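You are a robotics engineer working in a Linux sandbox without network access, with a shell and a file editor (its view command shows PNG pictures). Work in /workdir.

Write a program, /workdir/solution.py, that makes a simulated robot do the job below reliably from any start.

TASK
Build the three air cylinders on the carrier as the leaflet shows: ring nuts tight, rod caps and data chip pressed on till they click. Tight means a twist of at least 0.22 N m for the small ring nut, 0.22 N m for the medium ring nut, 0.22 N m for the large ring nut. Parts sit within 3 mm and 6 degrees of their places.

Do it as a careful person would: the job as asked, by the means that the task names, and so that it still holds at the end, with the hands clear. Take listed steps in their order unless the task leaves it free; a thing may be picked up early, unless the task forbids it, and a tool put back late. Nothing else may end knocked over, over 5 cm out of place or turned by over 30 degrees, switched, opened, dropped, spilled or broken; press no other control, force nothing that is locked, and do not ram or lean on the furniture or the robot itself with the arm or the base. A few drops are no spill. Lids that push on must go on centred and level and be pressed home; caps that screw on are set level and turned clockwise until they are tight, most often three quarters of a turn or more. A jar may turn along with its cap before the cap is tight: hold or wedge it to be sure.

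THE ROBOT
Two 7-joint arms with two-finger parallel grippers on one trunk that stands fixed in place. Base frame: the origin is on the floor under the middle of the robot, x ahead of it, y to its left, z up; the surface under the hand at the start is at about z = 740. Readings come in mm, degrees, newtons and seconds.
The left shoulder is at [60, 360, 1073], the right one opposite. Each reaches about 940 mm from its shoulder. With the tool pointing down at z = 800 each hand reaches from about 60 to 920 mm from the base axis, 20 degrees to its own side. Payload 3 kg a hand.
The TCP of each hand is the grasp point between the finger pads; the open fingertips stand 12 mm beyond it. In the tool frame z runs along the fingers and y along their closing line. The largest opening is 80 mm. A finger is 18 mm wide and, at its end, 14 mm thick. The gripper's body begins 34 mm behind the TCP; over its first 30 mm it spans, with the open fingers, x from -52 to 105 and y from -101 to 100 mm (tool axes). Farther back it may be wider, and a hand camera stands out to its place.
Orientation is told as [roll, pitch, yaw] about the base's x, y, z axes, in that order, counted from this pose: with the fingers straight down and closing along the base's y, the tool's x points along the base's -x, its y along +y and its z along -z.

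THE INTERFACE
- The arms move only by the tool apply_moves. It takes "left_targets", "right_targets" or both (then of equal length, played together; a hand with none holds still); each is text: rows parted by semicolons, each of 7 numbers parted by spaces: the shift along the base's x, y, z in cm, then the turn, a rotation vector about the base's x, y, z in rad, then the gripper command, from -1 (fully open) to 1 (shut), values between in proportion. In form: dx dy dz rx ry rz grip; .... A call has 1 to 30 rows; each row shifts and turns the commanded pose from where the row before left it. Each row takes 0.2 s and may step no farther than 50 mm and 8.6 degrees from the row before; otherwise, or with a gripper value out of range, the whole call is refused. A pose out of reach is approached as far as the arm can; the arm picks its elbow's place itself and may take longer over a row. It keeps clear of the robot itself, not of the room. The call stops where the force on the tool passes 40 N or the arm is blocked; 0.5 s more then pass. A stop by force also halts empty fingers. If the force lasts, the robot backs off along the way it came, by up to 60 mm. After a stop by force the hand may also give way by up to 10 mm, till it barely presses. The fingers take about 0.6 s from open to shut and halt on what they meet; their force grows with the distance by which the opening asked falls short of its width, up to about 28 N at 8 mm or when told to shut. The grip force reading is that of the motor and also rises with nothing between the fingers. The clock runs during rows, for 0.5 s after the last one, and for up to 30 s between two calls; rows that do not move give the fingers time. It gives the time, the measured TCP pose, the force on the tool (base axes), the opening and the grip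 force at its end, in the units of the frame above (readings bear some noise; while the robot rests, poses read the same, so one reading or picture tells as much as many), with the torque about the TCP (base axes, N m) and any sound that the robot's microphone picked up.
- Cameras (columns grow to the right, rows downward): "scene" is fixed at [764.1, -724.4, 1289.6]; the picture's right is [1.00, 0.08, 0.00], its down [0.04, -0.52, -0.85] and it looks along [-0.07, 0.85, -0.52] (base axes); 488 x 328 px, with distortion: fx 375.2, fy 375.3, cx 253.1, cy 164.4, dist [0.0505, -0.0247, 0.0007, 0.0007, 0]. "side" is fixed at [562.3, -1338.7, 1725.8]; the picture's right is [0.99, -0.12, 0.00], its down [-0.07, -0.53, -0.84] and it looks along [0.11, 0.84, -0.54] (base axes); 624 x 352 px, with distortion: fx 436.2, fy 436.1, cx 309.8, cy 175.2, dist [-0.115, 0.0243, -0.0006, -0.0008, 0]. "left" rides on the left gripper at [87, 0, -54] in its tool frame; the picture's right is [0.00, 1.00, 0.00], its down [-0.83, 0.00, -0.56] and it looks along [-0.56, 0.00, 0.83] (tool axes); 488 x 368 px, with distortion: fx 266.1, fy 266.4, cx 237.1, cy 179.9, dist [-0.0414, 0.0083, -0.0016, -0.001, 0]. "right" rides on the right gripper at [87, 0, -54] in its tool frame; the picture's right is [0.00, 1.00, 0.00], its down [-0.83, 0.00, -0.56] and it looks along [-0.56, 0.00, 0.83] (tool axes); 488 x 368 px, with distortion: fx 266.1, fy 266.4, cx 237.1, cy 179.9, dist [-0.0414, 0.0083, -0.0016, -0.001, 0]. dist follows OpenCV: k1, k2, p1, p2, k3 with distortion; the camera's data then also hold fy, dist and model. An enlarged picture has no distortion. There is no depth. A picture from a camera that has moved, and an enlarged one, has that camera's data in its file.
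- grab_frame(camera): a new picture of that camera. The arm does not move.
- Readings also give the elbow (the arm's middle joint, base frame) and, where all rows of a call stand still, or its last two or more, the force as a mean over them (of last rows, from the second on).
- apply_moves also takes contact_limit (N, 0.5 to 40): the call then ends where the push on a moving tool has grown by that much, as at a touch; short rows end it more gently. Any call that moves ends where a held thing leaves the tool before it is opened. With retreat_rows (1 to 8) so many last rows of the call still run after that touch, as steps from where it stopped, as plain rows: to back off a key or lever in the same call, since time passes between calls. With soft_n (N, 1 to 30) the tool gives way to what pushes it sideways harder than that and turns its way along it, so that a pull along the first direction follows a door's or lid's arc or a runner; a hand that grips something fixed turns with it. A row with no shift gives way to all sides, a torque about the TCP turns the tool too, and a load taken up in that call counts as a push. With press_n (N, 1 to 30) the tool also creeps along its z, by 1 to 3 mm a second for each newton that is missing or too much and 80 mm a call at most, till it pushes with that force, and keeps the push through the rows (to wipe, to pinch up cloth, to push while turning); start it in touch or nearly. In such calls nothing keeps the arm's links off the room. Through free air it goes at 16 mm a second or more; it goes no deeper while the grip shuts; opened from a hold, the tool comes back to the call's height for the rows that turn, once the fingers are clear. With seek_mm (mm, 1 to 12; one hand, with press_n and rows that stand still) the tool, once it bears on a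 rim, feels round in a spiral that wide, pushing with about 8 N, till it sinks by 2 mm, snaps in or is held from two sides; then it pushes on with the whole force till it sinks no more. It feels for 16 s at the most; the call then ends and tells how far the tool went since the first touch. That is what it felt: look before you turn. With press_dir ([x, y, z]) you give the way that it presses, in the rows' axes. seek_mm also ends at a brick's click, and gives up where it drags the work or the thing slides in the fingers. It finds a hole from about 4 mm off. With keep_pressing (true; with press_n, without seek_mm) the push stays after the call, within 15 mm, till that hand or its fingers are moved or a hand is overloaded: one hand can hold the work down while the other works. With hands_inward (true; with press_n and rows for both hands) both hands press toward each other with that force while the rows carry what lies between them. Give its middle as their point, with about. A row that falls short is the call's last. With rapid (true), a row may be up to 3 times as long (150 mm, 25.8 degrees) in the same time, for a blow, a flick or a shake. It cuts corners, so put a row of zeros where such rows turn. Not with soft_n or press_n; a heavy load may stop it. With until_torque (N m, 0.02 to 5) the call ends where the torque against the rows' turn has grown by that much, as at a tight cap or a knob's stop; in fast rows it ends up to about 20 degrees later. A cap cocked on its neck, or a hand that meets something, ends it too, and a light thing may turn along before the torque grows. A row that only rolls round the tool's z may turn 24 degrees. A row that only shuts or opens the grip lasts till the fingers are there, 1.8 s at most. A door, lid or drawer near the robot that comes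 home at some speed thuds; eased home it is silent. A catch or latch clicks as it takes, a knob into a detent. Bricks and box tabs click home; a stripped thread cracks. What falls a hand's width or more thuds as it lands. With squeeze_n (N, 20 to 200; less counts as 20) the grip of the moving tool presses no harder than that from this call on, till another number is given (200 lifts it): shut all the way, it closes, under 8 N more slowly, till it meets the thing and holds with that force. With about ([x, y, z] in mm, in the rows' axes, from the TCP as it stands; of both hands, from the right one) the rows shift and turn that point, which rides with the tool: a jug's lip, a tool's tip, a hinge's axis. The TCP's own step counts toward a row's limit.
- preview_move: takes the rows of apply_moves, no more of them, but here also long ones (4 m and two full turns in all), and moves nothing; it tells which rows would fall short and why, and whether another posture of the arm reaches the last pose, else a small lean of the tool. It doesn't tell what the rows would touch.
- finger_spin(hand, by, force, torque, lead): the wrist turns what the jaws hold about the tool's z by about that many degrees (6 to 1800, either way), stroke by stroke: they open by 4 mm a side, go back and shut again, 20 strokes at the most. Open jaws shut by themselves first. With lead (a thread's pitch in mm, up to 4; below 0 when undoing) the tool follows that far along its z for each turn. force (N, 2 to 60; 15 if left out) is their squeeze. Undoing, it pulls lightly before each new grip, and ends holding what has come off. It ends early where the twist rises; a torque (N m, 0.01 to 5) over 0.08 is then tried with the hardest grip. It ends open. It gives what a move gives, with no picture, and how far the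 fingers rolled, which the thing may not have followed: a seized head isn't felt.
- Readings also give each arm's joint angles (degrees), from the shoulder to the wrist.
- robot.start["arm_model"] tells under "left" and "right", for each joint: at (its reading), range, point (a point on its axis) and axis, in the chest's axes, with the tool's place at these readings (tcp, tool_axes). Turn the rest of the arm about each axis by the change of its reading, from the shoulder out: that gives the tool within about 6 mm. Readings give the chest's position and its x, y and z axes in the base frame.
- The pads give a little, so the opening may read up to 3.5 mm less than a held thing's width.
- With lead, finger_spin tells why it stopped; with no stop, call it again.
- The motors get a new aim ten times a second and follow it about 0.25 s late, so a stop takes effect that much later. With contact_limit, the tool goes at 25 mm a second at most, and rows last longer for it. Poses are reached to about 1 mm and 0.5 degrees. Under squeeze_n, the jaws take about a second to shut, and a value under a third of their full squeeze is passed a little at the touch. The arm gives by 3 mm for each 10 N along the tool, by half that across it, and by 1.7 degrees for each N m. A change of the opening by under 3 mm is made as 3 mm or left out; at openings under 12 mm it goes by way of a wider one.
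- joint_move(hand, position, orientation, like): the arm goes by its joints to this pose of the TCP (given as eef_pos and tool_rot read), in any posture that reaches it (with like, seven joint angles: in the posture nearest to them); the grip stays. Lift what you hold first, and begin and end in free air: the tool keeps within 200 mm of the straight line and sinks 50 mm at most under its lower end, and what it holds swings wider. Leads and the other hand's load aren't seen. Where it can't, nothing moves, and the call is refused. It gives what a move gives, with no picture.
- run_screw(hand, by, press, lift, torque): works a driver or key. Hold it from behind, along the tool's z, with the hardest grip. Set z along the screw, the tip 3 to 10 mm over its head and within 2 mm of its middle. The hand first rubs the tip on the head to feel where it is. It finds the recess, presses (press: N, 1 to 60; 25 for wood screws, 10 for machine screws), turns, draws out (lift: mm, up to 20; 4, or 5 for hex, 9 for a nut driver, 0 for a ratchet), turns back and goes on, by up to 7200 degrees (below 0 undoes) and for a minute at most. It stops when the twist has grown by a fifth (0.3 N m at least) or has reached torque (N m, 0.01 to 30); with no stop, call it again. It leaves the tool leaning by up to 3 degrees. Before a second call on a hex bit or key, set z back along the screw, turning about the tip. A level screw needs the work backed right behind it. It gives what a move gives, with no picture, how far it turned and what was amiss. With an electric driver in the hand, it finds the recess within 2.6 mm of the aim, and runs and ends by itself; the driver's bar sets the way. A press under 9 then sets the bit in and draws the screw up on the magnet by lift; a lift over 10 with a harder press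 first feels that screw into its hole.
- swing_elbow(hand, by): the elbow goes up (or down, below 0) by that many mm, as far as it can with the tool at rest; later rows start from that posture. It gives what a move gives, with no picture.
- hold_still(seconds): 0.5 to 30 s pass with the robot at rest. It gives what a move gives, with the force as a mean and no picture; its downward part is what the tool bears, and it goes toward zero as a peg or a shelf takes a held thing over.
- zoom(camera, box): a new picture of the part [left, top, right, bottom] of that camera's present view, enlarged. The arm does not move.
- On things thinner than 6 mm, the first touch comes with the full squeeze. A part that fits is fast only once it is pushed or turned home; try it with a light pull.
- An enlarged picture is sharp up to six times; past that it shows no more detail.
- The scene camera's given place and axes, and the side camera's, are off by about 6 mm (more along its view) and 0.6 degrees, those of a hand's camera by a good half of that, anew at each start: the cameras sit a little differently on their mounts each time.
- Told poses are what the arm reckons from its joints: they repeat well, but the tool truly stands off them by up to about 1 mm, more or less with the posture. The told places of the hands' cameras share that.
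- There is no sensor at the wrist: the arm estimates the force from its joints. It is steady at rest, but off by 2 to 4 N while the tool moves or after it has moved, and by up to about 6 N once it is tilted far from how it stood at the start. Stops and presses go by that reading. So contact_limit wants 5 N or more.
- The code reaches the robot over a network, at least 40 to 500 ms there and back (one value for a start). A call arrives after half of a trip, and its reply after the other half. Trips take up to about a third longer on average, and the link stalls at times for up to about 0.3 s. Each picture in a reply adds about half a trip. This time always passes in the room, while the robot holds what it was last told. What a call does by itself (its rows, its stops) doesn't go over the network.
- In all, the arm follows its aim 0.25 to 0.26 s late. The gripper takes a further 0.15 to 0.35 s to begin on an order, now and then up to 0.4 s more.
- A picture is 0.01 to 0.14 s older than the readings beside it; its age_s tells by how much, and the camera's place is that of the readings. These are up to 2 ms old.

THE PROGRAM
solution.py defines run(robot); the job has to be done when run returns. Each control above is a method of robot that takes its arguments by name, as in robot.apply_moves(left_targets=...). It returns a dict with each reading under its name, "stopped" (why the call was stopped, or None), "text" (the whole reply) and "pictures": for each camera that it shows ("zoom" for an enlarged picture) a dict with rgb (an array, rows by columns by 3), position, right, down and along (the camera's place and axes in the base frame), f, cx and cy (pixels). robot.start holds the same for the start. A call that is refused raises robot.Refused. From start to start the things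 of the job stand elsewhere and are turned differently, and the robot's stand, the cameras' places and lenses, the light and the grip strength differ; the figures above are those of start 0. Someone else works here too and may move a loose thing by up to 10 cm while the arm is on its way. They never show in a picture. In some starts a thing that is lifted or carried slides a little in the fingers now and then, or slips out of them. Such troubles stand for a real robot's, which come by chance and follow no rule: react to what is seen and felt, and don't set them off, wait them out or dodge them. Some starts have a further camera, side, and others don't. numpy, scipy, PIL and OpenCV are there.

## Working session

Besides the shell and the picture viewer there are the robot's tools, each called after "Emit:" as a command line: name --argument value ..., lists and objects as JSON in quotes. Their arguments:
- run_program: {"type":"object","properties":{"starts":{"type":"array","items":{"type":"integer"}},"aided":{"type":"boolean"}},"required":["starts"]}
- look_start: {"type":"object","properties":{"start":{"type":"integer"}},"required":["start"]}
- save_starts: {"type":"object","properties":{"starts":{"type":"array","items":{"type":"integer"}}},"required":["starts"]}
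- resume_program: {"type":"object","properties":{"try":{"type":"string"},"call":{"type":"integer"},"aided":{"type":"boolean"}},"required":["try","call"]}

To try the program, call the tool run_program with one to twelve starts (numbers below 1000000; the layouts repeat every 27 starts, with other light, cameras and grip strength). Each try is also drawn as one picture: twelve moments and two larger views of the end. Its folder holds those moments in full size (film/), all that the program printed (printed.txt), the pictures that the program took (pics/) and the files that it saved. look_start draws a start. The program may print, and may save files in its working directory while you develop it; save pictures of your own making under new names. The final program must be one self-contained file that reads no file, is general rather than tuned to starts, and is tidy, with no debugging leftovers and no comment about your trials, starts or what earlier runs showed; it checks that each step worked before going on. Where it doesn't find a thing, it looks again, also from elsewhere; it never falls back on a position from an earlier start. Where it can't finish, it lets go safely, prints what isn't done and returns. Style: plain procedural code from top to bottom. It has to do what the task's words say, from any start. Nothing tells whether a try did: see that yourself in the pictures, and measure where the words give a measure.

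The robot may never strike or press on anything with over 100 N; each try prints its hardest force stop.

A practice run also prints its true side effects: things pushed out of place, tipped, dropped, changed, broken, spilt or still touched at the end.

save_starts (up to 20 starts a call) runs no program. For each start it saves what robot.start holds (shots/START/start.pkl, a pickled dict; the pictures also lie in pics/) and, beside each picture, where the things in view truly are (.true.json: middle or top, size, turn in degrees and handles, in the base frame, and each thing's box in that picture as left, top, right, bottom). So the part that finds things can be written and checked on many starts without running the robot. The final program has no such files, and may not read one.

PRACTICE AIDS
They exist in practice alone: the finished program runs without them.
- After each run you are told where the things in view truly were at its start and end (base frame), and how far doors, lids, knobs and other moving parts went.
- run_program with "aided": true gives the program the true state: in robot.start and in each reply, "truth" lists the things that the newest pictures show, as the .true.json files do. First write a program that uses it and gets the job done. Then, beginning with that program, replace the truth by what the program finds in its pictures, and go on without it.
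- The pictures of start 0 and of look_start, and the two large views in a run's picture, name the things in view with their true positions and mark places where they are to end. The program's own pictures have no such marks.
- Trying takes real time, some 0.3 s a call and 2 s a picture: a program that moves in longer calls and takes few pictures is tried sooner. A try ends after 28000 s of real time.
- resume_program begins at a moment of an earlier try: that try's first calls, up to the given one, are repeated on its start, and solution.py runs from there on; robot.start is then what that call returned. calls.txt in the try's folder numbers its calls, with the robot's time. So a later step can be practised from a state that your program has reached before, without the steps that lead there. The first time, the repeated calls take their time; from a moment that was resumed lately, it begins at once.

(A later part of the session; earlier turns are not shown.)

```bash
cd /workdir && cat src/10_head.py src/40_plan.py
```

```text
"""Builds three air cylinders on their carrier, step by step as the leaflet shows.

The hand cameras are calibrated on the carrier and find every part by its known shape. The left
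hand fits the parts; one that it cannot take upright is first set down within its reach.
Lengths are in mm and angles in degrees. A hand's pose is [x, y, z, yaw, pitch]: the fingers always
close along a level line, and a positive pitch points them away from the camera's side.
"""
from copy import copy
from types import SimpleNamespace

import cv2
import numpy as np
from scipy.optimize import least_squares
from scipy.spatial.transform import Rotation

# ---------------------------------------------------------------- the kit and the robot

SIZES = ("small", "medium", "large")
BORE = (12.5, 16.0, 20.0)
ROD = (5.0, 6.0, 8.0)
FOOT_TOP = 10.0
STEPS = ("barrel", "piston", "spring", "guide bush", "ring nut", "rod cap")

# Each colour is a weighting of red, green and blue; EITHER is a step in brightness of any sign.
BLUE, BLACK, RED, BRASS, GREEN, BRIGHT, EITHER = range(7)
WEIGHTS = np.array([[-.7, -.3, 1], [-.34, -.33, -.33], [1, -.5, -.5], [.8, .2, -1], [-.6, 1, -.4],
                    [.34, .33, .33], [.34, .33, .33]], np.float32)

# The carrier's frame has its origin on the table, under the middle pocket.
POCKETS = np.array([[0, 81.75], [0, 0], [0, -91.75]])
POCKET_HALF = (23.5, 27.0, 31.0)
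SOCKET = np.array([-44.87, 41.85])
PLATE_MIDDLE, PLATE_HALF = np.array([-9.0, -8.0]), np.array([54.0, 137.0])
PLATE_TOP, SOCKET_TOP, POCKET_TOP = 12.0, 18.5, 20.4

# The leaflet's frame has its origin at the middle of its lower edge.
LEAFLET_HALF, LEAFLET_LENGTH, LEAFLET_SLOPE = 219.0, 309.0, np.radians(60.4)

SHOULDER = {"left": np.array([60.0, 360, 1073]), "right": np.array([60.0, -360, 1073])}
UPPER_ARM, FOREARM = 327.0, 393.0
SIDE = {"left": 1, "right": -1}
OTHER = {"left": "right", "right": "left"}
LOOKOUTS = (("left", 640, 520, 0), ("left", 740, 420, 20), ("right", 690, -200, -15), ("right", 640, 0, 0),
            ("left", 520, 380, 0), ("right", 520, -240, 0), ("left", 600, 140, 0), ("left", 720, 600, -50),
            ("right", 700, -330, 50), ("left", 740, 250, 50), ("left", 700, 150, -50))
TOOL_DOWN = np.diag([-1.0, 1, -1])
UP = np.array([0.0, 0, 1])

world = SimpleNamespace()


class Trouble(Exception):
    """A step cannot be done."""


class Stuck(Trouble):
    """A part cannot be fitted the way it is held."""


class Lost(Trouble):
    """A part is not where it should be."""

    def __init__(self, part, how):
        super().__init__(f"the {part.name} {how}")
        self.part = part


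def make_part(kind, size):
    """A part's shape in its own frame, which has its origin under the middle of its foot.

    solid: stacked cylinders (radius, bottom, top). rings: (radius, height, colour, inward), with
    the way from the edge into that colour as (outward, upward). sides: (radius, bottom, top,
    colour). width and hold: the diameter that the fingers take, and the TCP's height on the part.
    tilts: the ways it can rest on the table. steady: the tilt from which it tips back onto its foot.
    waists: the heights at which it can be taken once it has toppled, the best first. mouth: the
    radius of the opening under a part whose two ends have much the same outline.
    """
    bore, rod, colour = BORE[size], ROD[size], (BLUE, BLACK, RED)[size]
    part = SimpleNamespace(kind=kind, size=size, name=f"{SIZES[size]} {kind}", colour=colour, foot=0.0,
                           inner=[], tilts=(0, 90, 180), steady=45.0, waists=(8,), mouth=0.0,
                           pos=None, axes=np.eye(3), fitted=False)
    if kind == "barrel":
        r = bore + 4
        part.foot, part.width, part.hold = bore + 4.9, 2 * r, 57.0
        part.tilts, part.steady, part.waists = (0, 91), 26.0, (42, 24)
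        part.solid = [(r - .4, 0, 50), (r, 50, 62)]
        part.rings = []
        part.inner = [(r, 50.4, colour, (0, -1)), (r - .27, 62, EITHER, (-1, 0)), (bore - .1, 60.8, BLACK, (-1, 0))]
        part.sides = [(r - .4, 11, 49, colour), (r + .15, 51, 61, EITHER)]
    elif kind == "piston":
        r = bore - .4
        part.colour, part.width, part.hold = EITHER, 2 * rod, 88.0
        part.tilts, part.steady, part.waists = (0, 90 + bearing([83, r - rod])), 22.0, (60, 42, 25, 78, 6)
        part.solid = [(r, 0, 12), (rod - .08, 12, 94.8), (rod - 1.25, 94.8, 96)]
        part.rings = [(rod - .08, 94.8, EITHER, (-1, -1))]
        part.inner = [(r + .4, 5.6, BLACK, (0, 1)), (r, 7.9, BLACK, (0, -1)), (r + .1, 12.2, EITHER, (-1, 0)),
                      (rod - 1.25, 96, EITHER, (-1, 0))]
        part.sides = [(rod - .08, 14, 94, EITHER)]
    elif kind == "spring":
        r = rod + 4.05
        part.width, part.hold = 2 * r, 33.0
        part.tilts, part.steady, part.waists = (0, 90), 26.0, (20,)
        part.solid = [(r, 2.2, 32.2)]
        part.rings = [(r, 2.2, colour, (-1, 1)), (r, 32.2, colour, (-1, -1))]
        part.sides = [(r, 3, 31, colour)]
    elif kind == "guide bush":
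        r, boss = bore + 3.25, rod + 4.42
        part.colour, part.width, part.hold = BRASS, 2 * boss, 23.0
        part.tilts = (0, 90 + bearing([13, r - boss]), 180)
        part.solid = [(bore - .4, 0, 6), (r, 6, 9), (boss, 9, 22)]
        part.rings = [(r, 6, BRASS, (-1, 1)), (r, 9, BRASS, (-1, -1)), (boss, 22, BRASS, (-1, -1))]
        part.inner = [(rod + .25, 22.1, BLACK, (-1, 0)), (rod + .25, -.1, BLACK, (-1, 0))]
        part.sides = [(boss, 10, 21, BRASS)]
    elif kind == "ring nut":
        r = bore + 8.2
        part.width, part.hold, part.steady, part.mouth = 2 * r + .6, 21.0, 60.0, bore + 4.3
        part.solid = [(r, .5, 16)]
        part.rings = [(r, .5, colour, (-1, 1)), (r, 16, colour, (-1, -1))]
        part.inner = [(rod + 5.6, 16.1, EITHER, (-1, 0)), (part.mouth, .4, EITHER, (-1, 0))]
        part.sides = [(r + .05, 1, 15, colour)]
    elif kind == "rod cap":
        r = rod + 3.96
        part.width, part.hold, part.mouth = 2 * r, 17.0, rod + .25
        part.solid = [(r, 0, 15), (r - 1.8, 15, 17)]
        part.rings = [(r, 0, colour, (-1, 1)), (r, 15, colour, (-1, -1)), (r - 1.8, 17, colour, (-1, -1))]
        part.sides = [(r, 1, 14, colour)]
    else:
        part.name, part.colour, part.width, part.hold, part.tilts = kind, GREEN, 18.0, 20.5, (0, 90)
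        part.solid = [(8.93, 1.2, 16), (8.2, 16, 17)]
        part.rings = [(8.93, 1.2, GREEN, (-1, 1)), (8.93, 16, GREEN, (-1, -1)), (8.2, 17, GREEN, (-1, -1))]
        part.sides = [(8.93, 2, 15, GREEN)]
    part.height = part.solid[-1][2]
    part.radius = max(max(r for r, _, _ in part.solid), part.foot * np.sqrt(2))
    return part


def make_fixture(kind, pos, yaw):
    """The carrier or the leaflet."""
    return SimpleNamespace(kind=kind, name=kind, pos=pos, axes=about_z(yaw), height=2 * POCKET_TOP, radius=120.0,
                           fitted=False)


# ---------------------------------------------------------------- geometry

def unit(v):
    return v / (np.linalg.norm(v, axis=-1, keepdims=True) + 1e-12)


def turn(rotvec):
    return Rotation.from_rotvec(rotvec, degrees=True).as_matrix()


def about_z(angle):
    c, s = np.cos(np.radians(angle)), np.sin(np.radians(angle))
    return np.array([[c, -s, 0], [s, c, 0], [0, 0, 1]])


def bearing(v):
    return np.degrees(np.arctan2(v[1], v[0]))


def wrap(angle, period=360.0):
    return (angle + period / 2) % period - period / 2


def tool_axes(pose):
    return about_z(pose[3]) @ turn([0, -pose[4], 0]) @ TOOL_DOWN


def middle(part):
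    return part.pos + part.axes[:, 2] * part.height / 2


def end_for_end(part):
    """The pose of a part that fills the same room the other way round: (pos, axes)."""
    return part.pos + (part.solid[0][1] + part.height) * part.axes[:, 2], part.axes * [1, -1, -1]


def tilt_of(axes):
    return np.degrees(np.arccos(np.clip(axes[2, 2], -1, 1)))


def upright(part):
    """Whether a part stands rather than lies."""
    return tilt_of(part.axes) < 45


def solids_of(part):
    """The part as stacked cylinders, with one round its square foot."""
    return part.solid + ([(part.foot * 1.4, 0, FOOT_TOP)] if part.foot else [])


def underside(part, axes):
    """How far the part reaches below its origin when it is turned so."""
    slant = np.hypot(axes[0, 2], axes[1, 2])
    return max(r * slant - z * axes[2, 2] for r, *ends in part.solid + [(part.foot, 0, 0)] for z in ends)


def resting(part, axes):
    """Where the origin of a part that is turned so lies, seen from the spot on the table under its middle."""
    return np.array([*(-axes[:2, 2] * part.height / 2), underside(part, axes)])


def propped(part):
    """Whether a loose part rests on more than the bare table."""
    aloft = part.pos[2] - underside(part, part.axes) > world.table + 1.5
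    return not part.fitted and (aloft or min(abs(tilt_of(part.axes) - tilt) for tilt in part.tilts) > 1)


def apart(a, b):
    return np.linalg.norm((a - b)[..., :2], axis=-1)


def on_carrier(xy, height):
    return world.carrier.pos + world.carrier.axes @ np.array([xy[0], xy[1], height])


def cuts_box(low, high, a, b):
    """Which of the segments from a to b pass through an upright box."""
    d = np.where(np.abs(b - a) < 1e-9, 1e-9, b - a)
    t0, t1 = (np.asarray(low) - a) / d, (np.asarray(high) - a) / d
    return np.maximum(np.minimum(t0, t1).max(-1), 0) < np.minimum(np.maximum(t0, t1).min(-1), 1)


def cuts_part(part, a, b, grow=0.0):
    """Which of the segments from a to b, in the part's frame, pass through it."""
    a, b = np.broadcast_arrays(a, b)
    d = np.where(np.abs(b - a) < 1e-9, 1e-9, b - a)
    nearest = -(a[..., :2] * d[..., :2]).sum(-1) / (d[..., :2] ** 2).sum(-1)
    hit = np.zeros(a.shape[:-1], bool)
    for r, bottom, top in part.solid:
        t0, t1 = (bottom - grow - a[..., 2]) / d[..., 2], (top + grow - a[..., 2]) / d[..., 2]
        t0, t1 = np.maximum(np.minimum(t0, t1), 0), np.minimum(np.maximum(t0, t1), 1)
        t = np.minimum(np.maximum(nearest, t0), t1)[..., None]
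        hit |= (t0 < t1) & (((a[..., :2] + t * d[..., :2]) ** 2).sum(-1) < (r + grow) ** 2)
    if part.foot:
        half = part.foot + grow
        hit |= cuts_box([-half, -half, .9 - grow], [half, half, FOOT_TOP + grow], a, b)
    return hit


def finger_boxes(opening):
    """Both fingers as boxes (low corner, high corner) in the tool's frame."""
    h = opening / 2
    one = [([-9, h, -6.3], [9, h + 14.5, 12.2]), ([-10, h + 7, -15], [10, h + 21, -6.3]),
           ([-11, h + 11, -22], [11, h + 25, -15]), ([-11, h, -34], [11, h + 27, -22])]
    return one + [([lo[0], -hi[1], lo[2]], [hi[0], -lo[1], hi[2]]) for lo, hi in one]


# ---------------------------------------------------------------- room for the hand

def box_surface(low, high, spacing):
    lines = [np.linspace(a, b, int(np.ceil((b - a) / spacing)) + 1) for a, b in zip(low, high)]
    grid = np.stack(np.meshgrid(*lines), -1).reshape(-1, 3)
    return grid[((grid == low) | (grid == high)).any(1)]


BODY = np.vstack([box_surface(low, high, spacing) for low, high, spacing in (
    ([-19, -98, -42], [19, 98, -34], 7), ([-25, -104, -70], [25, 104, -42], 9),
    ([-32, -104, -125], [32, 104, -70], 14), ([-53, -16, -85], [-29, 16, -43], 8),
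    ([28, -8, -102], [80, 8, -66], 9), ([75, -17, -86], [115, 17, -58], 8), ([82, -17, -58], [104, 17, -46], 8),
    ([-46, -46, -295], [46, 46, -102], 14))])
WRIST = np.vstack([[[r * np.cos(a), y, r * np.sin(a)] for a in np.arange(0, 6.2, .26) for r, y in
                    [(56, y) for y in range(-56, 127, 14)] + [(r, y) for r in (20, 40) for y in (-62, 130)]],
                   box_surface([0, 55, -46], [200, 135, 46], 15)])


def wrist_of(hand, pose):
    """The wrist's middle: 207 mm behind the TCP and 88 mm off the tool's axis, toward the shoulder."""
    axis = tool_axes(pose)[:, 2]
    back = pose[:3] - 207 * axis
    toward = SHOULDER[hand] - back
    return back + 88 * unit(toward - axis * (toward @ axis))


def stretch(hand, pose):
    return np.linalg.norm(wrist_of(hand, pose) - SHOULDER[hand])


def forearm_slope(hand, pose):
    """The forearm's angle from the vertical, with the elbow up."""
    length, drop = stretch(hand, pose), (SHOULDER[hand] - wrist_of(hand, pose))[2]
    at_wrist = np.arccos(min(1.0, (length ** 2 + FOREARM ** 2 - UPPER_ARM ** 2) / (2 * length * FOREARM)))
    return np.degrees(np.arccos(drop / length) - at_wrist) - 12


def winding(hand, pose):
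    """Roughly the last joint's angle in this pose."""
    return SIDE[hand] * (pose[3] - bearing(pose[:3] - SHOULDER[hand]))


def strain(hand, pose):
    """How awkward a pose is for the arm; infinite where it is out of reach."""
    length, wound = stretch(hand, pose), winding(hand, pose)
    outward, sideways = pose[4] * np.cos(np.radians(wound)), abs(pose[4] * np.sin(np.radians(wound)))
    if not (330 < length < 716 and -201 - abs(pose[4]) / 6 < wound < 100 - .7 * sideways and outward > -48):
        return np.inf
    bend = forearm_slope(hand, pose) - outward
    awkward = abs(wound) / 60 + abs(pose[4]) / 8 + (sideways + max(0.0, -outward)) / 12 + max(0.0, length - 705) / 3
    return awkward + max(0.0, -bend) / 3 if bend > -24 else np.inf


def forearm_of(hand, pose):
    """The wrist's middle and the forearm's axes: toward the elbow, toward the side of its spine, and across."""
    axis, slope = tool_axes(pose)[:, 2], np.radians(forearm_slope(hand, pose))
    level = unit((SHOULDER[hand] - wrist_of(hand, pose)) * [1, 1, 0])
    along, left = level * np.sin(slope) + UP * np.cos(slope), np.cross(level, UP)
    hinge = np.cross(axis, along)
    hinge = unit(hinge * np.sign(hinge @ left) + .1 * left)
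    wrist = pose[:3] - 207 * axis + 88 * unit(np.cross(hinge, axis))
    return wrist, np.array([along, -SIDE[hand] * hinge, np.cross(along, hinge)])


def hand_points(hand, pose, opening):
    """Points all over the fingers, the hand, the wrist and the forearm."""
    fingers = [box_surface(low, high, 5) for low, high in finger_boxes(opening)]
    wrist, axes = forearm_of(hand, pose)
    return np.vstack([pose[:3] + np.vstack(fingers + [BODY]) @ tool_axes(pose).T, wrist + WRIST @ axes])


def columns_of(part):
    """A part as upright columns that stand on the table: rows of x, y, radius and top."""
    slant = np.sqrt(max(0.0, 1 - part.axes[2, 2] ** 2))
    rows = []
    for r, bottom, top in solids_of(part):
        for z in np.linspace(bottom, top, 2 + int(slant * (top - bottom) / 6)):
            centre = part.pos + z * part.axes[:, 2]
            rows.append([centre[0], centre[1], r, centre[2] + r * slant])
    return np.array(rows[1::2] if slant < .05 and part.axes[2, 2] > 0 else rows)


def obstacles(*leave_out):
    kept = [p for p in world.parts if p.pos is not None and not any(p is q for q in leave_out)]
    return np.vstack([columns_of(p) for p in kept] + [np.zeros((0, 4))])


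def leaflet_gap(points):
    if world.leaflet is None:
        return np.full(len(points), np.inf)
    back, across, height = ((points - world.leaflet.pos) @ world.leaflet.axes).T
    sheet = height * np.cos(LEAFLET_SLOPE) - back * np.sin(LEAFLET_SLOPE)
    return np.max([np.abs(across) - LEAFLET_HALF, sheet, height - LEAFLET_LENGTH * np.sin(LEAFLET_SLOPE)], 0)


def carrier_gap(points):
    local = (points - world.carrier.pos) @ world.carrier.axes
    blocks = [(PLATE_MIDDLE, PLATE_HALF, PLATE_TOP), (SOCKET, 12.3, SOCKET_TOP)]
    blocks += [(xy, half, POCKET_TOP) for xy, half in zip(POCKETS, POCKET_HALF)]
    return np.min([np.maximum((np.abs(local[:, :2] - xy) - half).max(1), local[:, 2] - top)
                   for xy, half, top in blocks], 0)


def clearance(points, columns, far=30.0):
    """The least gap between the points and the parts, the carrier and the leaflet."""
    gap = min(far, leaflet_gap(points).min() - 2)
    points = points[points[:, 2] < max(columns[:, 3].max(initial=0), world.table + POCKET_TOP) + far]
    if not len(points):
        return gap
    low, high = points.min(0) - far, points.max(0) + far
    near = columns[((columns[:, :2] + columns[:, 2:3] > low[:2]) & (columns[:, :2] - columns[:, 2:3] < high[:2])).all(1)
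                   & (columns[:, 3] > low[2])]
    aside = np.hypot(points[:, 0, None] - near[:, 0], points[:, 1, None] - near[:, 1]) - near[:, 2]
    gap = np.maximum(aside, points[:, 2, None] - near[:, 3]).min(initial=gap)
    return min(gap, carrier_gap(points).min())


def part_points(part, pos, axes):
    """Points round a part's rims, were it placed so."""
    rims = [ring_edge(r, z, 0, (0, 0), 6)[:, :3] for r, bottom, top in solids_of(part)
            for z in np.linspace(bottom, top, 2 + int((top - bottom) / 12))]
    return pos + np.vstack(rims) @ axes.T


def carried(pose, grip):
    """Where a held part is when the hand stands in this pose: (pos, axes)."""
    tool = tool_axes(pose)
    return pose[:3] + tool @ grip[0], tool @ grip[1]


def travel_clearance(hand, poses, columns):
    part = world.held[hand]
    gaps = []
    for pose in poses:
        points = hand_points(hand, pose, max(opening_of(hand), world.opening[hand]))
        if part is not None:
            points = np.vstack([points, part_points(part, *carried(pose, part.grip))])
        gaps.append(min(clearance(points, columns), points[:, 2].min() - world.table))
    return min(gaps)


def within_reach(hand, pose):
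    """The pose, drawn in toward the shoulder as far as the arm needs it."""
    pose = pose.copy()
    while stretch(hand, pose) > 714:
        pose[:2] -= 2 * unit(pose[:2] - SHOULDER[hand][:2])
    return pose


def lifted_clear(hand, pose, columns, need):
    """The pose, raised until it leaves that much room; None if it never does."""
    for lift in np.arange(0, max(world.table + 330 - pose[2], 1), 12):
        lifted = within_reach(hand, raised(pose, lift))
        if travel_clearance(hand, [lifted], columns) >= need:
            return lifted
    return None


def arch(hand, poses, columns, need):
    """The way through the poses, lifted in one gentle arch over what stands in it; None if there is none."""
    distance = apart(poses[:, None, :2], poses[:, :2])
    for _ in range(6):
        lifted = [lifted_clear(hand, pose, columns, need) for pose in poses]
        if any(pose is None for pose in lifted):
            return None
        heights = np.array(lifted)[:, 2]
        if (heights == poses[:, 2]).all():
            return np.array([poses[0], *lifted[1:-1], poses[-1]])
        heights = np.max(heights - 1.2 * np.maximum(distance - 20, 0), 1)
        poses[:, 2] = np.minimum(np.maximum.accumulate(heights), np.maximum.accumulate(heights[::-1])[::-1])
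    return None


def route(hand, goal):
    """Waypoints across to the goal; the hand makes wide turns with its fingers down.

    A held part is carried low, and as far as may be neither over the carrier nor near the table's edge.
    """
    start, columns, holding = aim_of(hand), obstacles(world.held[hand]), world.held[hand] is not None
    turns = np.array([start[3:], goal[3:]])
    if abs(goal[3] - start[3]) > 45:
        turns = np.array([start[3:], [start[3], 0], [goal[3], 0], goal[3:]])
    turned = np.cumsum([0, *np.linalg.norm(np.diff(turns, axis=0), axis=1) + 1e-6])
    share = np.linspace(0, 1, 2 + int(max(apart(goal, start) / 18, turned[-1] / 9)))
    line = start + share[:, None] * (goal - start)
    line[:, 3:] = np.stack([np.interp(share * turned[-1], turned, angle) for angle in turns.T], 1)
    if holding:
        slope = 1.2 * np.array([apart(line, start), apart(line, goal)])
        line[:, 2] = np.max([start[2] - slope[0], goal[2] - slope[1], 0 * share + min(start[2], goal[2])], 0)
    else:
        line[:, 2] = np.maximum(line[:, 2], goal[2])
    rooms = (travel_clearance(hand, [raised(line[0], by), raised(line[-1], by)], columns) for by in (40, 120))
    need = min(18.0, next((room - 1 for room in rooms if room > 2), 0.0))
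    ways = []
    for pull in (0, 60, 130):
        if need > 0 and (not ways or holding and pull < apart(goal, start) / 2):
            poses = arch(hand, line - np.outer(np.sin(np.pi * share), [pull, 0, 0, 0, 0]), columns, need)
            if poses is not None:
                risky = (carrier_gap(poses[:, :3] * [1, 1, 0]) < 25) | (poses[:, 0] < world.front + 50)
                ways.append((np.mean(poses[:, 2] + 100 * risky) + pull / 8, poses))
    if not ways:
        raise Trouble(f"no free way for the {hand} hand")
    return list(min(ways, key=lambda way: way[0])[1])


def in_reach(hand, *goals):
    """Asks the robot whether the arm gets to the first goal on its route, and straight on to the others."""
    try:
        across = route(hand, goals[0])
    except Trouble:
        return False
    poses = across[:-1:1 + len(across) // 20] + across[-1:] + list(goals)
    return "fall short" not in world.robot.preview_move(**rows_for(hand, poses))["text"]


def travel(hand, goal):
    """Takes the hand to a pose over whatever stands in between."""
    goal = np.array(goal, float)
    start, across = aim_of(hand), np.array(route(hand, goal))
    poses = leg(start, across[0]) if across[0, 2] > start[2] + .5 else []
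    steps, stride = np.diff(across, axis=0), 38 if world.held[hand] is None else 22
    effort = np.maximum(np.linalg.norm(steps[:, :3], axis=1) / stride, np.hypot(steps[:, 3], steps[:, 4]) / 7)
    done = np.concatenate([[0], np.cumsum(effort + 1e-6)])
    marks = np.array(leg(np.zeros(5), np.array([done[-1], 0, 0, 0, 0]), 1.0))[:, 0]
    poses += list(np.stack([np.interp(marks, done, column) for column in across.T], 1))
    if across[-1, 2] > goal[2] + .5:
        poses += leg(across[-1], goal)
    stopped = send(hand, poses + [goal])
    if stopped:
        raise Trouble(f"the {hand} arm was stopped on its way ({stopped})")


def parking(hand):
    return np.array([470, 500 * SIDE[hand], world.table + 280, 0, 0])


def park(hand):
    """Takes a hand out of the other one's way."""
    if np.linalg.norm(aim_of(hand)[:3] - parking(hand)[:3]) > 20:
        travel(hand, parking(hand))
```

```bash
cd /workdir && cat src/50_handle.py
```

```text
# ---------------------------------------------------------------- choosing a grasp

def bites(part):
    """Where the fingers can shut on a resting part: at what height on it, on what span, and how far off the TCP.

    One that has toppled can also be pinched endwise, by the rim of its end faces or of a piston's head.
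    """
    if upright(part):
        rows = [(part.hold, part.width, 0, 0, False)]
    else:
        rows = [(at, 2 * next(r for r, _, top in part.solid if top > at), 0, 2, False) for at in part.waists]
        if part.kind == "piston":
            rod = ROD[part.size]
            rows += [(6, 12, x, z, True) for x, z in ((rod + 10.2, 3), (-rod - 10.2, 3), (0, rod + 13.3))]
        else:
            rows += [(part.height / 2, part.height, 0, part.width / 2 + z, True) for z in (-6, 5)]
    return [SimpleNamespace(at=at, span=span, offset=np.array([x, 0, z]), endwise=endwise, cost=3 * rank)
            for rank, (at, span, x, z, endwise) in enumerate(rows)]


def tips_below(slant):
    """How far the fingertips reach below the TCP when the hand leans so."""
    return 12.2 * np.cos(np.radians(slant)) + 9 * np.sin(np.radians(abs(slant)))


def grasp_pose(part, bite, yaw, pitch, short=0.0, aside=0.0, higher=0.0):
    """The pose that takes a part; the hand may stop a little short of its axis, or stand beside or above it."""
    axis, level = part.axes[:, 2], about_z(yaw)
    point = part.pos + bite.at * axis - tool_axes([0, 0, 0, yaw, pitch]) @ bite.offset
    if upright(part):
        slant = pitch + bearing([axis[2], axis @ level[:, 0]])
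        tips, floor = tips_below(slant), 10.8 if part.kind == "guide bush" else 3.0
        point = part.pos + axis * max(bite.at - max(12.2 - tips, 0) - 3 * (abs(slant) > 4), floor + tips)
        point -= level[:, 0] * (np.sign(slant) * short + 3 * np.sin(np.radians(slant)))
    point[2] = max(point[2] + higher, part.pos[2] - underside(part, part.axes) + 1.5 + tips_below(pitch))
    return np.array([*(point + aside * level[:, 1]), yaw, pitch])


def grasp_room(hand, part, bite, pose, opening, columns):
    """The least gap round the hand while it takes the part."""
    points = np.vstack([hand_points(hand, pose, width) for width in np.arange(opening, bite.span, -20)])
    body = ((points - pose[:3]) @ tool_axes(pose))[:, 2] < -33
    if points[body, 2].min() < world.table + 4:
        return 0.0
    x, y, z = ((points - part.pos) @ part.axes).T
    widest = np.inf if upright(part) or bite.endwise else bite.span / 2 + 2
    gaps = [np.max([np.hypot(x, y) - r, bottom - z, z - top], 0)[body | (r > widest)].min()
            for r, bottom, top in solids_of(part)]
    return min(clearance(points, columns), min(gaps) + 3)


def grip_on(part, tcp, tool):
    return (part.pos - tcp) @ tool, tool.T @ part.axes


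def pose_for(grip, pos, yaw):
    """The hand's pose at that yaw which holds a part upright at pos."""
    lean = grip[1][:, 2]
    pose = np.array([0, 0, 0, yaw, np.degrees(np.arctan2(-lean[0], -lean[2]))])
    pose[4] *= abs(pose[4]) > 1.2 and abs(lean[1]) < .7
    pose[:3] = pos - tool_axes(pose) @ grip[0]
    return pose


def resting_pose(part, grip, place, yaw, tilt=0.0):
    """The pose that rests a held part at a place, as near to that tilt as the table lets the hand lean."""
    pose = pose_for(grip, place, yaw)
    pose[4] = np.clip(pose[4] - np.sign(pose[4]) * tilt, -72, 72)
    while True:
        pos, axes = carried(pose, grip)
        pose[:3] += place + resting(part, axes) - pos
        lacking = place[2] - pose[2] + max(tips_below(pose[4]) + 1.2, (BODY @ -tool_axes(pose)[2]).max() + 5.5)
        if lacking < 5 or abs(pose[4]) < 2:
            return raised(pose, max(lacking, 0))
        pose[4] -= 2 * np.sign(pose[4])


def tilt_left(part, grip):
    """The tilt that is left when a part that is held so is stood up as far as it can be."""
    return tilt_of(carried(resting_pose(part, grip, np.zeros(3), 0.0), grip)[1])


def squared(part, bite, pose):
    """The part as it lies once fingers in this pose have shut on it and turned it square to them."""
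    trial, across, axis = copy(part), tool_axes(pose)[:, 1], part.axes[:, 2]
    square = unit(across * (axis @ across) if bite.endwise else axis - across * (axis @ across))
    rotation = turn(np.degrees(np.cross(axis, square)))
    pivot = part.pos + axis * (bite.at if bite.endwise else (pose[:3] - part.pos) @ axis)
    trial.pos = pivot + rotation @ (part.pos - pivot) - across * ((pivot - pose[:3]) @ across)
    trial.axes = rotation @ part.axes
    return trial


def grasp_options(hand, part, bite, pitch):
    """The hand's grasps at that pitch that are within reach."""
    ahead, axis = bearing(part.pos - SHOULDER[hand]), part.axes[:, 2]
    erect = tilt_of(part.axes) < 3
    direct = erect and hand == "left" and not pitch
    yaws = ahead + SIDE[hand] * np.arange(-207.5, 100, 7.5)
    for yaw in yaws if erect else yaws + wrap(bearing(axis) - yaws[0], 7.5):
        skew = (np.arccos if bite.endwise else np.arcsin)(min(abs(axis @ about_z(yaw)[:, 1]), 1.0))
        if np.degrees(skew) > (16 if part.height > 25 and not upright(part) else 8):
            continue
        pose = grasp_pose(part, bite, yaw, pitch)
        short = 5.0 if pitch and upright(part) and stretch(hand, pose) > 708 else 0.0
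        cost = strain(hand, grasp_pose(part, bite, yaw, pitch, short)) + (0 if direct else 9) + np.degrees(skew) / 1.5
        if cost == np.inf:
            continue
        left = 0.0 if erect else tilt_left(part, grip_on(squared(part, bite, pose), pose[:3], tool_axes(pose)))
        width = bite.span / np.cos(skew) + 18 * np.tan(skew)
        variants = [(16, 0, 0), (9, 0, 0)] + [(9, 0, 5)] * bool(propped(part) and not (upright(part) or bite.endwise))
        variants += [(9, aside, 0) for aside in (10, -10, 20, -20) if part.height < 20 and width + 2 * abs(aside) < 71]
        for play, aside, higher in variants:
            yield SimpleNamespace(hand=hand, bite=bite, pose=grasp_pose(part, bite, yaw, pitch, short, aside, higher),
                                  width=width, opening=min(80.0, width + play + 2 * abs(aside)), direct=direct,
                                  stands=left < part.steady,
                                  cost=cost + bite.cost + left / 2 + (16 - play) / 3 + abs(aside) / 4 + higher / 2)


def grasps(part, *leave_out, hands=tuple(SIDE), pitches=(0, 12, -12, 22, -22, 27, 32, -32, 42, -42, 50, -50, -58)):
    """Ways to take the part where it rests, best first."""
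    columns, found, best = obstacles(part, *leave_out), [], -np.inf
    options = [option for hand in hands for bite in bites(part) for pitch in pitches
               for option in grasp_options(hand, part, bite, pitch)]
    for grasp in sorted(options, key=lambda option: option.cost):
        if 14.5 - grasp.cost < best - 2:
            break
        grasp.room = room = grasp_room(grasp.hand, part, grasp.bite, grasp.pose, grasp.opening, columns)
        if room > 2:
            grasp.merit = min(room, 12) + min(room, 25) / 10 - 3 * max(0.0, 5 - room) - grasp.cost
            found.append(grasp)
            best = max(best, grasp.merit)
    return sorted(found, key=lambda grasp: -grasp.merit)


def room_for(ways):
    return ways[0].room if ways else 0.0


def hover(part, pose):
    """The pose from which the hand comes down on a part."""
    return raised(pose, max(25.0, columns_of(part)[:, 3].max() + 28 - pose[2]))


# ---------------------------------------------------------------- taking and setting down parts

def check_grip(hand, part):
    """Looks how the part sits in the fingers. Gives whether it was seen there."""
    tcp, tool = tool_of(hand)
    part.pos, part.axes = tcp + tool @ part.grip[0], tool @ part.grip[1]
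    view, best = close_up(hand, part, 8), (None, None, 0.0)
    for spread in ((1.5, .7, 1.5, .3, 2, 1.5), (3, .7, 5, .3, 7, 3)):
        spread = (*spread[:5], spread[5] if part.foot else .01)
        fit = fit_part(part, [view], spread, tool, tcp + 3 * tool[:, 2])
        best = fit if fit[2] > best[2] + .05 else best
        if best[2] > .75:
            break
    if best[2] > .4:
        part.pos, part.axes = best[:2]
        part.grip = grip_on(part, tcp, tool)
    return best[2] > .4


def pick(part, ways):
    """Takes the part with the best grasp that the arm reaches. Gives that grasp, or None if the part lies otherwise."""
    for grasp in ways[:12]:
        park(OTHER[grasp.hand])
        if in_reach(grasp.hand, hover(part, grasp.pose), grasp.pose):
            break
    else:
        raise Trouble(f"neither hand can get at the {part.name}")
    hand, planned, axis = grasp.hand, middle(part), part.axes[:, 2]
    world.opening[hand], part.bite, part.span = grasp.opening, grasp.bite, grasp.bite.span
    travel(hand, hover(part, grasp.pose))
    if not spot_part(hand, part):
        raise Lost(part, "is not where it was")
    if part.axes[:, 2] @ axis < .99:
        return None
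    pose = grasp.pose + np.array([*(middle(part) - planned), 0, 0])
    blocked = move(hand, raised(hover(part, pose), -5), pose, step=5, contact_limit=10)
    if not blocked or pose_of(hand)[2] < pose[2] + 1.5:
        set_fingers(hand, 0)
    if world.opening[hand] or not part.span - 4.5 < opening_of(hand) < grasp.width + 1.3:
        set_fingers(hand, grasp.opening)
        move(hand, hover(part, pose), step=15)
        raise Lost(part, "did not come between the fingers")
    gripped = squared(part, part.bite, pose_of(hand))
    part.pos, part.axes = gripped.pos, gripped.axes
    spot_part(hand, part, .8)
    part.grip, world.held[hand] = grip_on(part, *tool_of(hand)), part
    move(hand, raised(aim_of(hand), 15), step=8)
    check_grip(hand, part)
    return grasp


def let_go(hand, part, rise=30.0):
    part.pos, part.axes = carried(pose_of(hand), part.grip)
    world.held[hand] = None
    set_fingers(hand, part.span + 10)
    move(hand, raised(aim_of(hand), 8), raised(aim_of(hand), rise), step=15)


def ranked_spots(hand, part, tilt, keep_from):
    """Free places on the table for a held part; first those that are roomy, near and away from its edge."""
    columns, spots = obstacles(part), table_spots((world.front, 800), (-240, 600), 15.0)
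    gaps = (apart(spots[:, None, :2], columns[:, :2]) - columns[:, 2]).min(1)
    gaps = np.min([gaps, carrier_gap(spots) - 10, leaflet_gap(spots) - 40], 0)
    gaps -= max(part.radius, part.height / 2 if tilt else 0)
    usable = (gaps > 12) & (np.maximum(apart(spots, SHOULDER["left"]), apart(spots, SHOULDER[hand])) < 770)
    if tilt:
        usable &= spots[:, 0] > world.front + 40
    if keep_from is not None:
        usable &= (apart(spots, keep_from) > 160) & (apart(spots, on_carrier(SOCKET, 0)) > 160)
    spots, gaps = spots[usable], gaps[usable]
    inward = np.minimum(spots[:, 0] - world.front, 60)
    return spots[np.argsort(apart(spots, part.pos) / 40 - np.minimum(gaps, 45) - inward / 8)]


def free_spot(hand, part, tilt, keep_from):
    """Where the hand can set its part down at that tilt for the left hand to take it: (place, yaw), or None."""
    columns, stand_in, found = obstacles(part), make_part(part.kind, part.size), []
    for place in ranked_spots(hand, part, tilt, keep_from)[:150:5]:
        yaws, taking = bearing(place - SHOULDER[hand]) + SIDE[hand] * np.arange(-180, 100, 20), None
        poses = [resting_pose(part, part.grip, place, yaw, tilt) for yaw in yaws]
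        costs = [strain(hand, pose) + abs(pose[3] - aim_of(hand)[3]) / 30 for pose in poses]
        for cost, pose in sorted(zip(costs, poses), key=lambda option: option[0]):
            stand_in.axes = about_z(bearing(carried(pose, part.grip)[1][:, 2])) @ turn([0, tilt, 0])
            stand_in.pos = place + resting(part, stand_in.axes)
            room = grasp_room(hand, stand_in, part.bite, pose, part.span + 10, columns) if cost < np.inf else 0.0
            if room > 2 and (tilt or taking is None):
                ways = grasps(stand_in, part, hands=["left"], pitches=(27, -42) if tilt else (0,))
                taking = room_for([way for way in ways if way.stands])
            if room > 2 and taking > 2:
                if min(room, taking) > 8 and in_reach(hand, raised(pose, 14), pose):
                    return place, pose[3]
                found.append((min(room, taking), place, pose))
    for _, place, pose in sorted(found, key=lambda option: -option[0])[:12]:
        if in_reach(hand, raised(pose, 14), pose):
            return place, pose[3]
    return None


def set_down(hand, part, keep_from=None):
    """Stands the held part on a free spot, or lays it there if it cannot be stood up the way it is held."""
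    for tilt in part.tilts[:2]:
        spot = free_spot(hand, part, tilt, keep_from) if tilt or tilt_left(part, part.grip) < part.steady else None
        if spot is not None:
            break
    else:
        raise Trouble(f"there is no room to set the {part.name} down")
    travel(hand, raised(resting_pose(part, part.grip, *spot, tilt), 14))
    seen = check_grip(hand, part)
    pose = resting_pose(part, part.grip, *spot, tilt)
    move(hand, raised(pose, 5), raised(pose, -1), step=2.5, contact_limit=8)
    let_go(hand, part)
    if seen and tilt_of(part.axes) < 5.5:
        part.pos[2], part.axes = world.table, about_z(bearing(part.axes[:, 0]))
    else:
        find_again(part)


def in_the_way(part, room):
    """A loose neighbour that is easier to take than the part and leaves more room once it is gone, or None."""
    near = [p for p in loose() if p is not part and apart(p.pos, part.pos) < 150]
    if room >= 5 or room_for(grasps(part, *near)) <= room + 2:
        return None
    near.sort(key=lambda p: apart(p.pos, part.pos) / p.height)
    return next((p for p in near if room_for(grasps(p)) > room + 2), None)


def fetch(part):
    """Ends with the left hand holding the part upright; first moves it, or a neighbour, where that is needed."""
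    for _ in range(9):
        ways = grasps(part)
        if room_for(ways) < 8:
            look_round(part.pos)
            ways = grasps(part)
        neighbour = in_the_way(part, room_for(ways))
        if neighbour is not None:
            if grasp := pick(neighbour, grasps(neighbour)):
                set_down(grasp.hand, neighbour, part.pos)
        elif grasp := pick(part, ways):
            if grasp.direct:
                return
            set_down(grasp.hand, part)
    raise Trouble(f"the {part.name} cannot be taken upright")
```

```bash
cd /workdir && cat src/30_motion.py src/90_run.py; cat xr3.py; cat g53.py; cat mv1.py
```

```text
# ---------------------------------------------------------------- moving the arms

def reading(hand, name):
    return np.array(world.reply[f"{hand}_{name}"], float)


def opening_of(hand):
    return float(reading(hand, "grip_width"))


def tool_of(hand):
    rotation = Rotation.from_euler("xyz", reading(hand, "tool_rot"), degrees=True)
    return reading(hand, "eef_pos"), rotation.as_matrix() @ TOOL_DOWN


def as_pose(hand, tcp, tool):
    """The pose of a tool near the present one, with the yaw counted on past half a turn."""
    yaw = world.yaw[hand] + wrap(bearing(tool[:, 1]) - 90 - world.yaw[hand])
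    return np.array([*tcp, yaw, np.degrees(np.arctan2(tool[:, 2] @ about_z(yaw)[:, 0], -tool[2, 2]))])


def pose_of(hand):
    return as_pose(hand, *tool_of(hand))


def aim_of(hand):
    return as_pose(hand, *world.aim[hand])


def raised(pose, by):
    return pose + np.array([0, 0, by, 0, 0])


def take_reply(hand, reply, astray=False):
    """Notes a reply, and the pose that the next rows will count from."""
    world.reply = reply
    world.heard += [line for line in reply["text"].splitlines() if line.startswith("heard")]
    (tcp, tool), (aim, axes) = tool_of(hand), world.aim[hand]
    free = np.linalg.norm(reading(hand, "wrist_force")) < 5.5
    if astray or reply["stopped"] or (free and (np.linalg.norm(tcp - aim) > 2 or np.abs(tool - axes).max() > .025)):
        world.aim[hand] = (tcp, tool)


def rows_for(hand, poses):
    """The argument that takes a hand through the poses, one row each."""
    rows, (tcp, tool) = [], world.aim[hand]
    for pose in poses:
        spin = Rotation.from_matrix(tool_axes(pose) @ tool.T).as_rotvec()
        rows.append([*(pose[:3] - tcp) / 10, *spin, 1 - world.opening[hand] / 40])
        tcp, tool = pose[:3], tool_axes(pose)
    return {f"{hand}_targets": "; ".join(" ".join(f"{v:.5f}" for v in row) for row in rows)}


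def send(hand, poses, **options):
    """Plays one row per pose. Gives why the arm stopped early, or None."""
    for first in range(0, len(poses), 24):
        some = leg(aim_of(hand), poses[first], 45, 8) + poses[first + 1:first + 24]
        reply = world.robot.apply_moves(**rows_for(hand, some), **options)
        world.aim[hand], world.yaw[hand] = (some[-1][:3], tool_axes(some[-1])), some[-1][3]
        take_reply(hand, reply, "press_n" in options)
        part = world.held[hand]
        if part is not None and ("left the tool" in (reply["stopped"] or "") or opening_of(hand) < part.span - 5):
            world.held[hand], world.opening[hand] = None, min(80.0, part.span + 10)
            part.pos, part.axes = carried(pose_of(hand), part.grip)
            raise Lost(part, "slipped out of the fingers")
        if world.reply["stopped"]:
            return world.reply["stopped"]
    return None


def leg(start, end, step=36.0, swing=6.5):
    """Poses along a straight line, eased in and out."""
    change = end - start
    length = max(np.linalg.norm(change[:3]) / step, np.hypot(change[3], change[4]) / swing)
    count = int(np.ceil(length))
    weights = np.ones(max(count, 1)) if count < 2 else np.array([.4, *np.ones(count - 1), .45, .15])
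    return list(start + np.outer(np.cumsum(weights) / weights.sum(), change))


def move(hand, *waypoints, step=36.0, **options):
    """Moves through the waypoints. Gives why the arm stopped early, or None."""
    poses = [aim_of(hand)]
    for waypoint in waypoints:
        poses += leg(poses[-1], np.array(waypoint, float), step)
    return send(hand, poses[1:] + poses[-1:], **options)


def set_fingers(hand, opening):
    """Opens the fingers to that width, or shuts them on what lies between them."""
    world.opening[hand] = float(np.clip(opening, 0, 80))
    row = f"0 0 0 0 0 0 {1 - world.opening[hand] / 40:.4f}"
    for _ in range(3):
        take_reply(hand, world.robot.apply_moves(**{f"{hand}_targets": row}))
        if not world.reply["stopped"]:
            break


# ---------------------------------------------------------------- the whole job

def begin(robot):
    world.robot, world.reply = robot, robot.start
    world.lens = {hand: robot.start["pictures"][hand] for hand in SIDE}
    world.mount = {hand: told_mount(world.lens[hand], hand) for hand in SIDE}
    world.opening = {hand: 80.0 for hand in SIDE}
    world.aim = {hand: tool_of(hand) for hand in SIDE}
    world.yaw = {hand: 0.0 for hand in SIDE}
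    world.held = {hand: None for hand in SIDE}
    world.heard = []
    world.table, world.front, world.carrier, world.leaflet = 740.0, 500.0, None, None
    world.parts = [make_part("data chip", 0)] + [make_part(kind, size) for kind in STEPS for size in range(3)]


def build(part):
    """Fits one part; takes it afresh if it sticks, and finds it again if it gets lost on the way."""
    for _ in range(6):
        try:
            if world.held["left"] is not None:
                set_down("left", part)
            return fit_in(part)
        except Stuck as stuck:
            print(f"{stuck}; taking it afresh")
        except Lost as lost:
            print(f"{lost}; looking for it")
            find_again(lost.part)
    raise Trouble(f"the {part.name} could not be fitted")


def withdraw():
    """Puts down whatever is held and takes both hands away from the work."""
    for hand in SIDE:
        try:
            if world.held[hand] is not None:
                set_down(hand, world.held[hand])
            if world.carrier is not None:
                park(hand)
        except (Trouble, world.robot.Refused) as trouble:
            print(f"the {hand} hand could not withdraw: {trouble}")


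def run(robot):
    begin(robot)
    done = 0
    try:
        survey()
        for part in world.parts:
            build(part)
            done += 1
    except (Trouble, robot.Refused) as trouble:
        print(f"stopped: {trouble}")
    withdraw()
    if done < len(world.parts):
        print("not done: " + ", ".join(part.name for part in world.parts[done:]))
    else:
        print("the three cylinders are built")
def job(robot):
    begin(Counter(robot)); DEV.calls=100
    chip=world.parts.pop(0)
    survey(); settle(chip,12); world.parts.insert(0,chip); save('ready')
    p=P('small barrel'); print('stopped: at',p.pos,apart(p.pos,SHOULDER['left']))
    b=bites(p)[0]; ahead=bearing(p.pos-SHOULDER['left'])
    park('right')
    for yaw,pitch in ((ahead,42),(ahead,50),(ahead-180,-42),(ahead-180,-50),(ahead-180,-58)):
        out=[]
        for short in (22,20,18,16,14,12,10,8,6):
            pose=grasp_pose(p,b,yaw,pitch,short,0,4)
            across=route('left',hover(p,pose)); poses=across[:-1:1+len(across)//20]+across[-1:]+[hover(p,pose),pose]
            t=world.robot.preview_move(**rows_for('left',poses))['text']
            out.append(f"{short}:{stretch('left',pose):.0f}{'x' if 'fall short' in t else 'ok'}")
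            if 'fall short' in t: print(t[:300]); break
        print('stopped:',pitch,round(grasp_room('left',p,b,pose,42,obstacles(p))),' '.join(out))
exec(open('off.py').read())
load_state('036_start31/state_data_chip.pkl'); p=P('small barrel'); print(p.pos,world.leaflet.pos,bearing(world.leaflet.axes[:,0]))
p.pos=np.array([978.,304,world.table]); p.axes=about_z(-119)
print('dist',apart(p.pos,SHOULDER['left']),'leaflet gap',leaflet_gap(p.pos[None]))
b=bites(p)[0]; cols=obstacles(p)
for pitch in (22,32,42,50,58,66,72,80):
    row=[]
    for yaw in (-30,-15,-3.5,10,25):
        pose=grasp_pose(p,b,yaw,pitch,5.)
        row.append(f'{stretch("left",pose):.0f}/{strain("left",pose):.0f}/{grasp_room("left",p,b,pose,p.width+9,cols):.0f}/b{forearm_slope("left",pose)-pitch:.0f}')
    print(pitch,' '.join(row))
exec(open('off.py').read())
from multiprocessing import Pool
S={}
for f in sorted(glob.glob('runs/0[2-4]*/state_survey.pkl')):
    if int(f[5:8])>=28: S[int(f.split('start')[1].split('/')[0])%27]=f[5:]
W=np.array([3,5,5,2,1,1,1,1,2,1,1,1,1,2,1,2,1,1,1.]); W/=W.sum()
def setup(seed):
    rng=np.random.default_rng(seed); lay=list(S)[seed%len(S)]; load_state(S[lay])
    i=rng.choice(19,p=W); p=world.parts[i]
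    for q in world.parts[:i]:
        q.pos=on_carrier(SOCKET if q.kind=='data chip' else POCKETS[q.size],SEAT[q.kind]); q.axes=np.eye(3); q.fitted=True
    cols=obstacles(p); p0=p.pos.copy()
    for _ in range(200):
        pos=p0+about_z(rng.uniform(0,360))[:,0]*rng.uniform(55,100)
        if min((apart(cols[:,:2],pos[:2])-cols[:,2]).min(),carrier_gap(pos[None])[0],leaflet_gap(pos[None])[0],pos[0]-515)>p.radius+10: p.pos=pos; return lay,p,p0
    return lay,p,p0
def job(seed):
    lay,p,p0=setup(seed)
    room=room_for(grasps(p))
    if room<=0 and in_the_way(p,room) is None:
        return f'{seed} lay{lay} {p.name} {p0[:2].round()}->{p.pos[:2].round()} reach {min(apart(p.pos,s) for s in SHOULDER.values()):.0f} leaflet {leaflet_gap(p.pos[None])[0]:.0f} alone {room_for(grasps(p,*[q for q in loose() if q is not p])):.0f}'
if __name__=='__main__':
    print(len(S),'layouts'); N=int(sys.argv[1])
    with Pool(2) as pool: R=[r for r in pool.map(job,range(N),8) if r]
    print('\n'.join(R)); print(len(R),'of',N)
```

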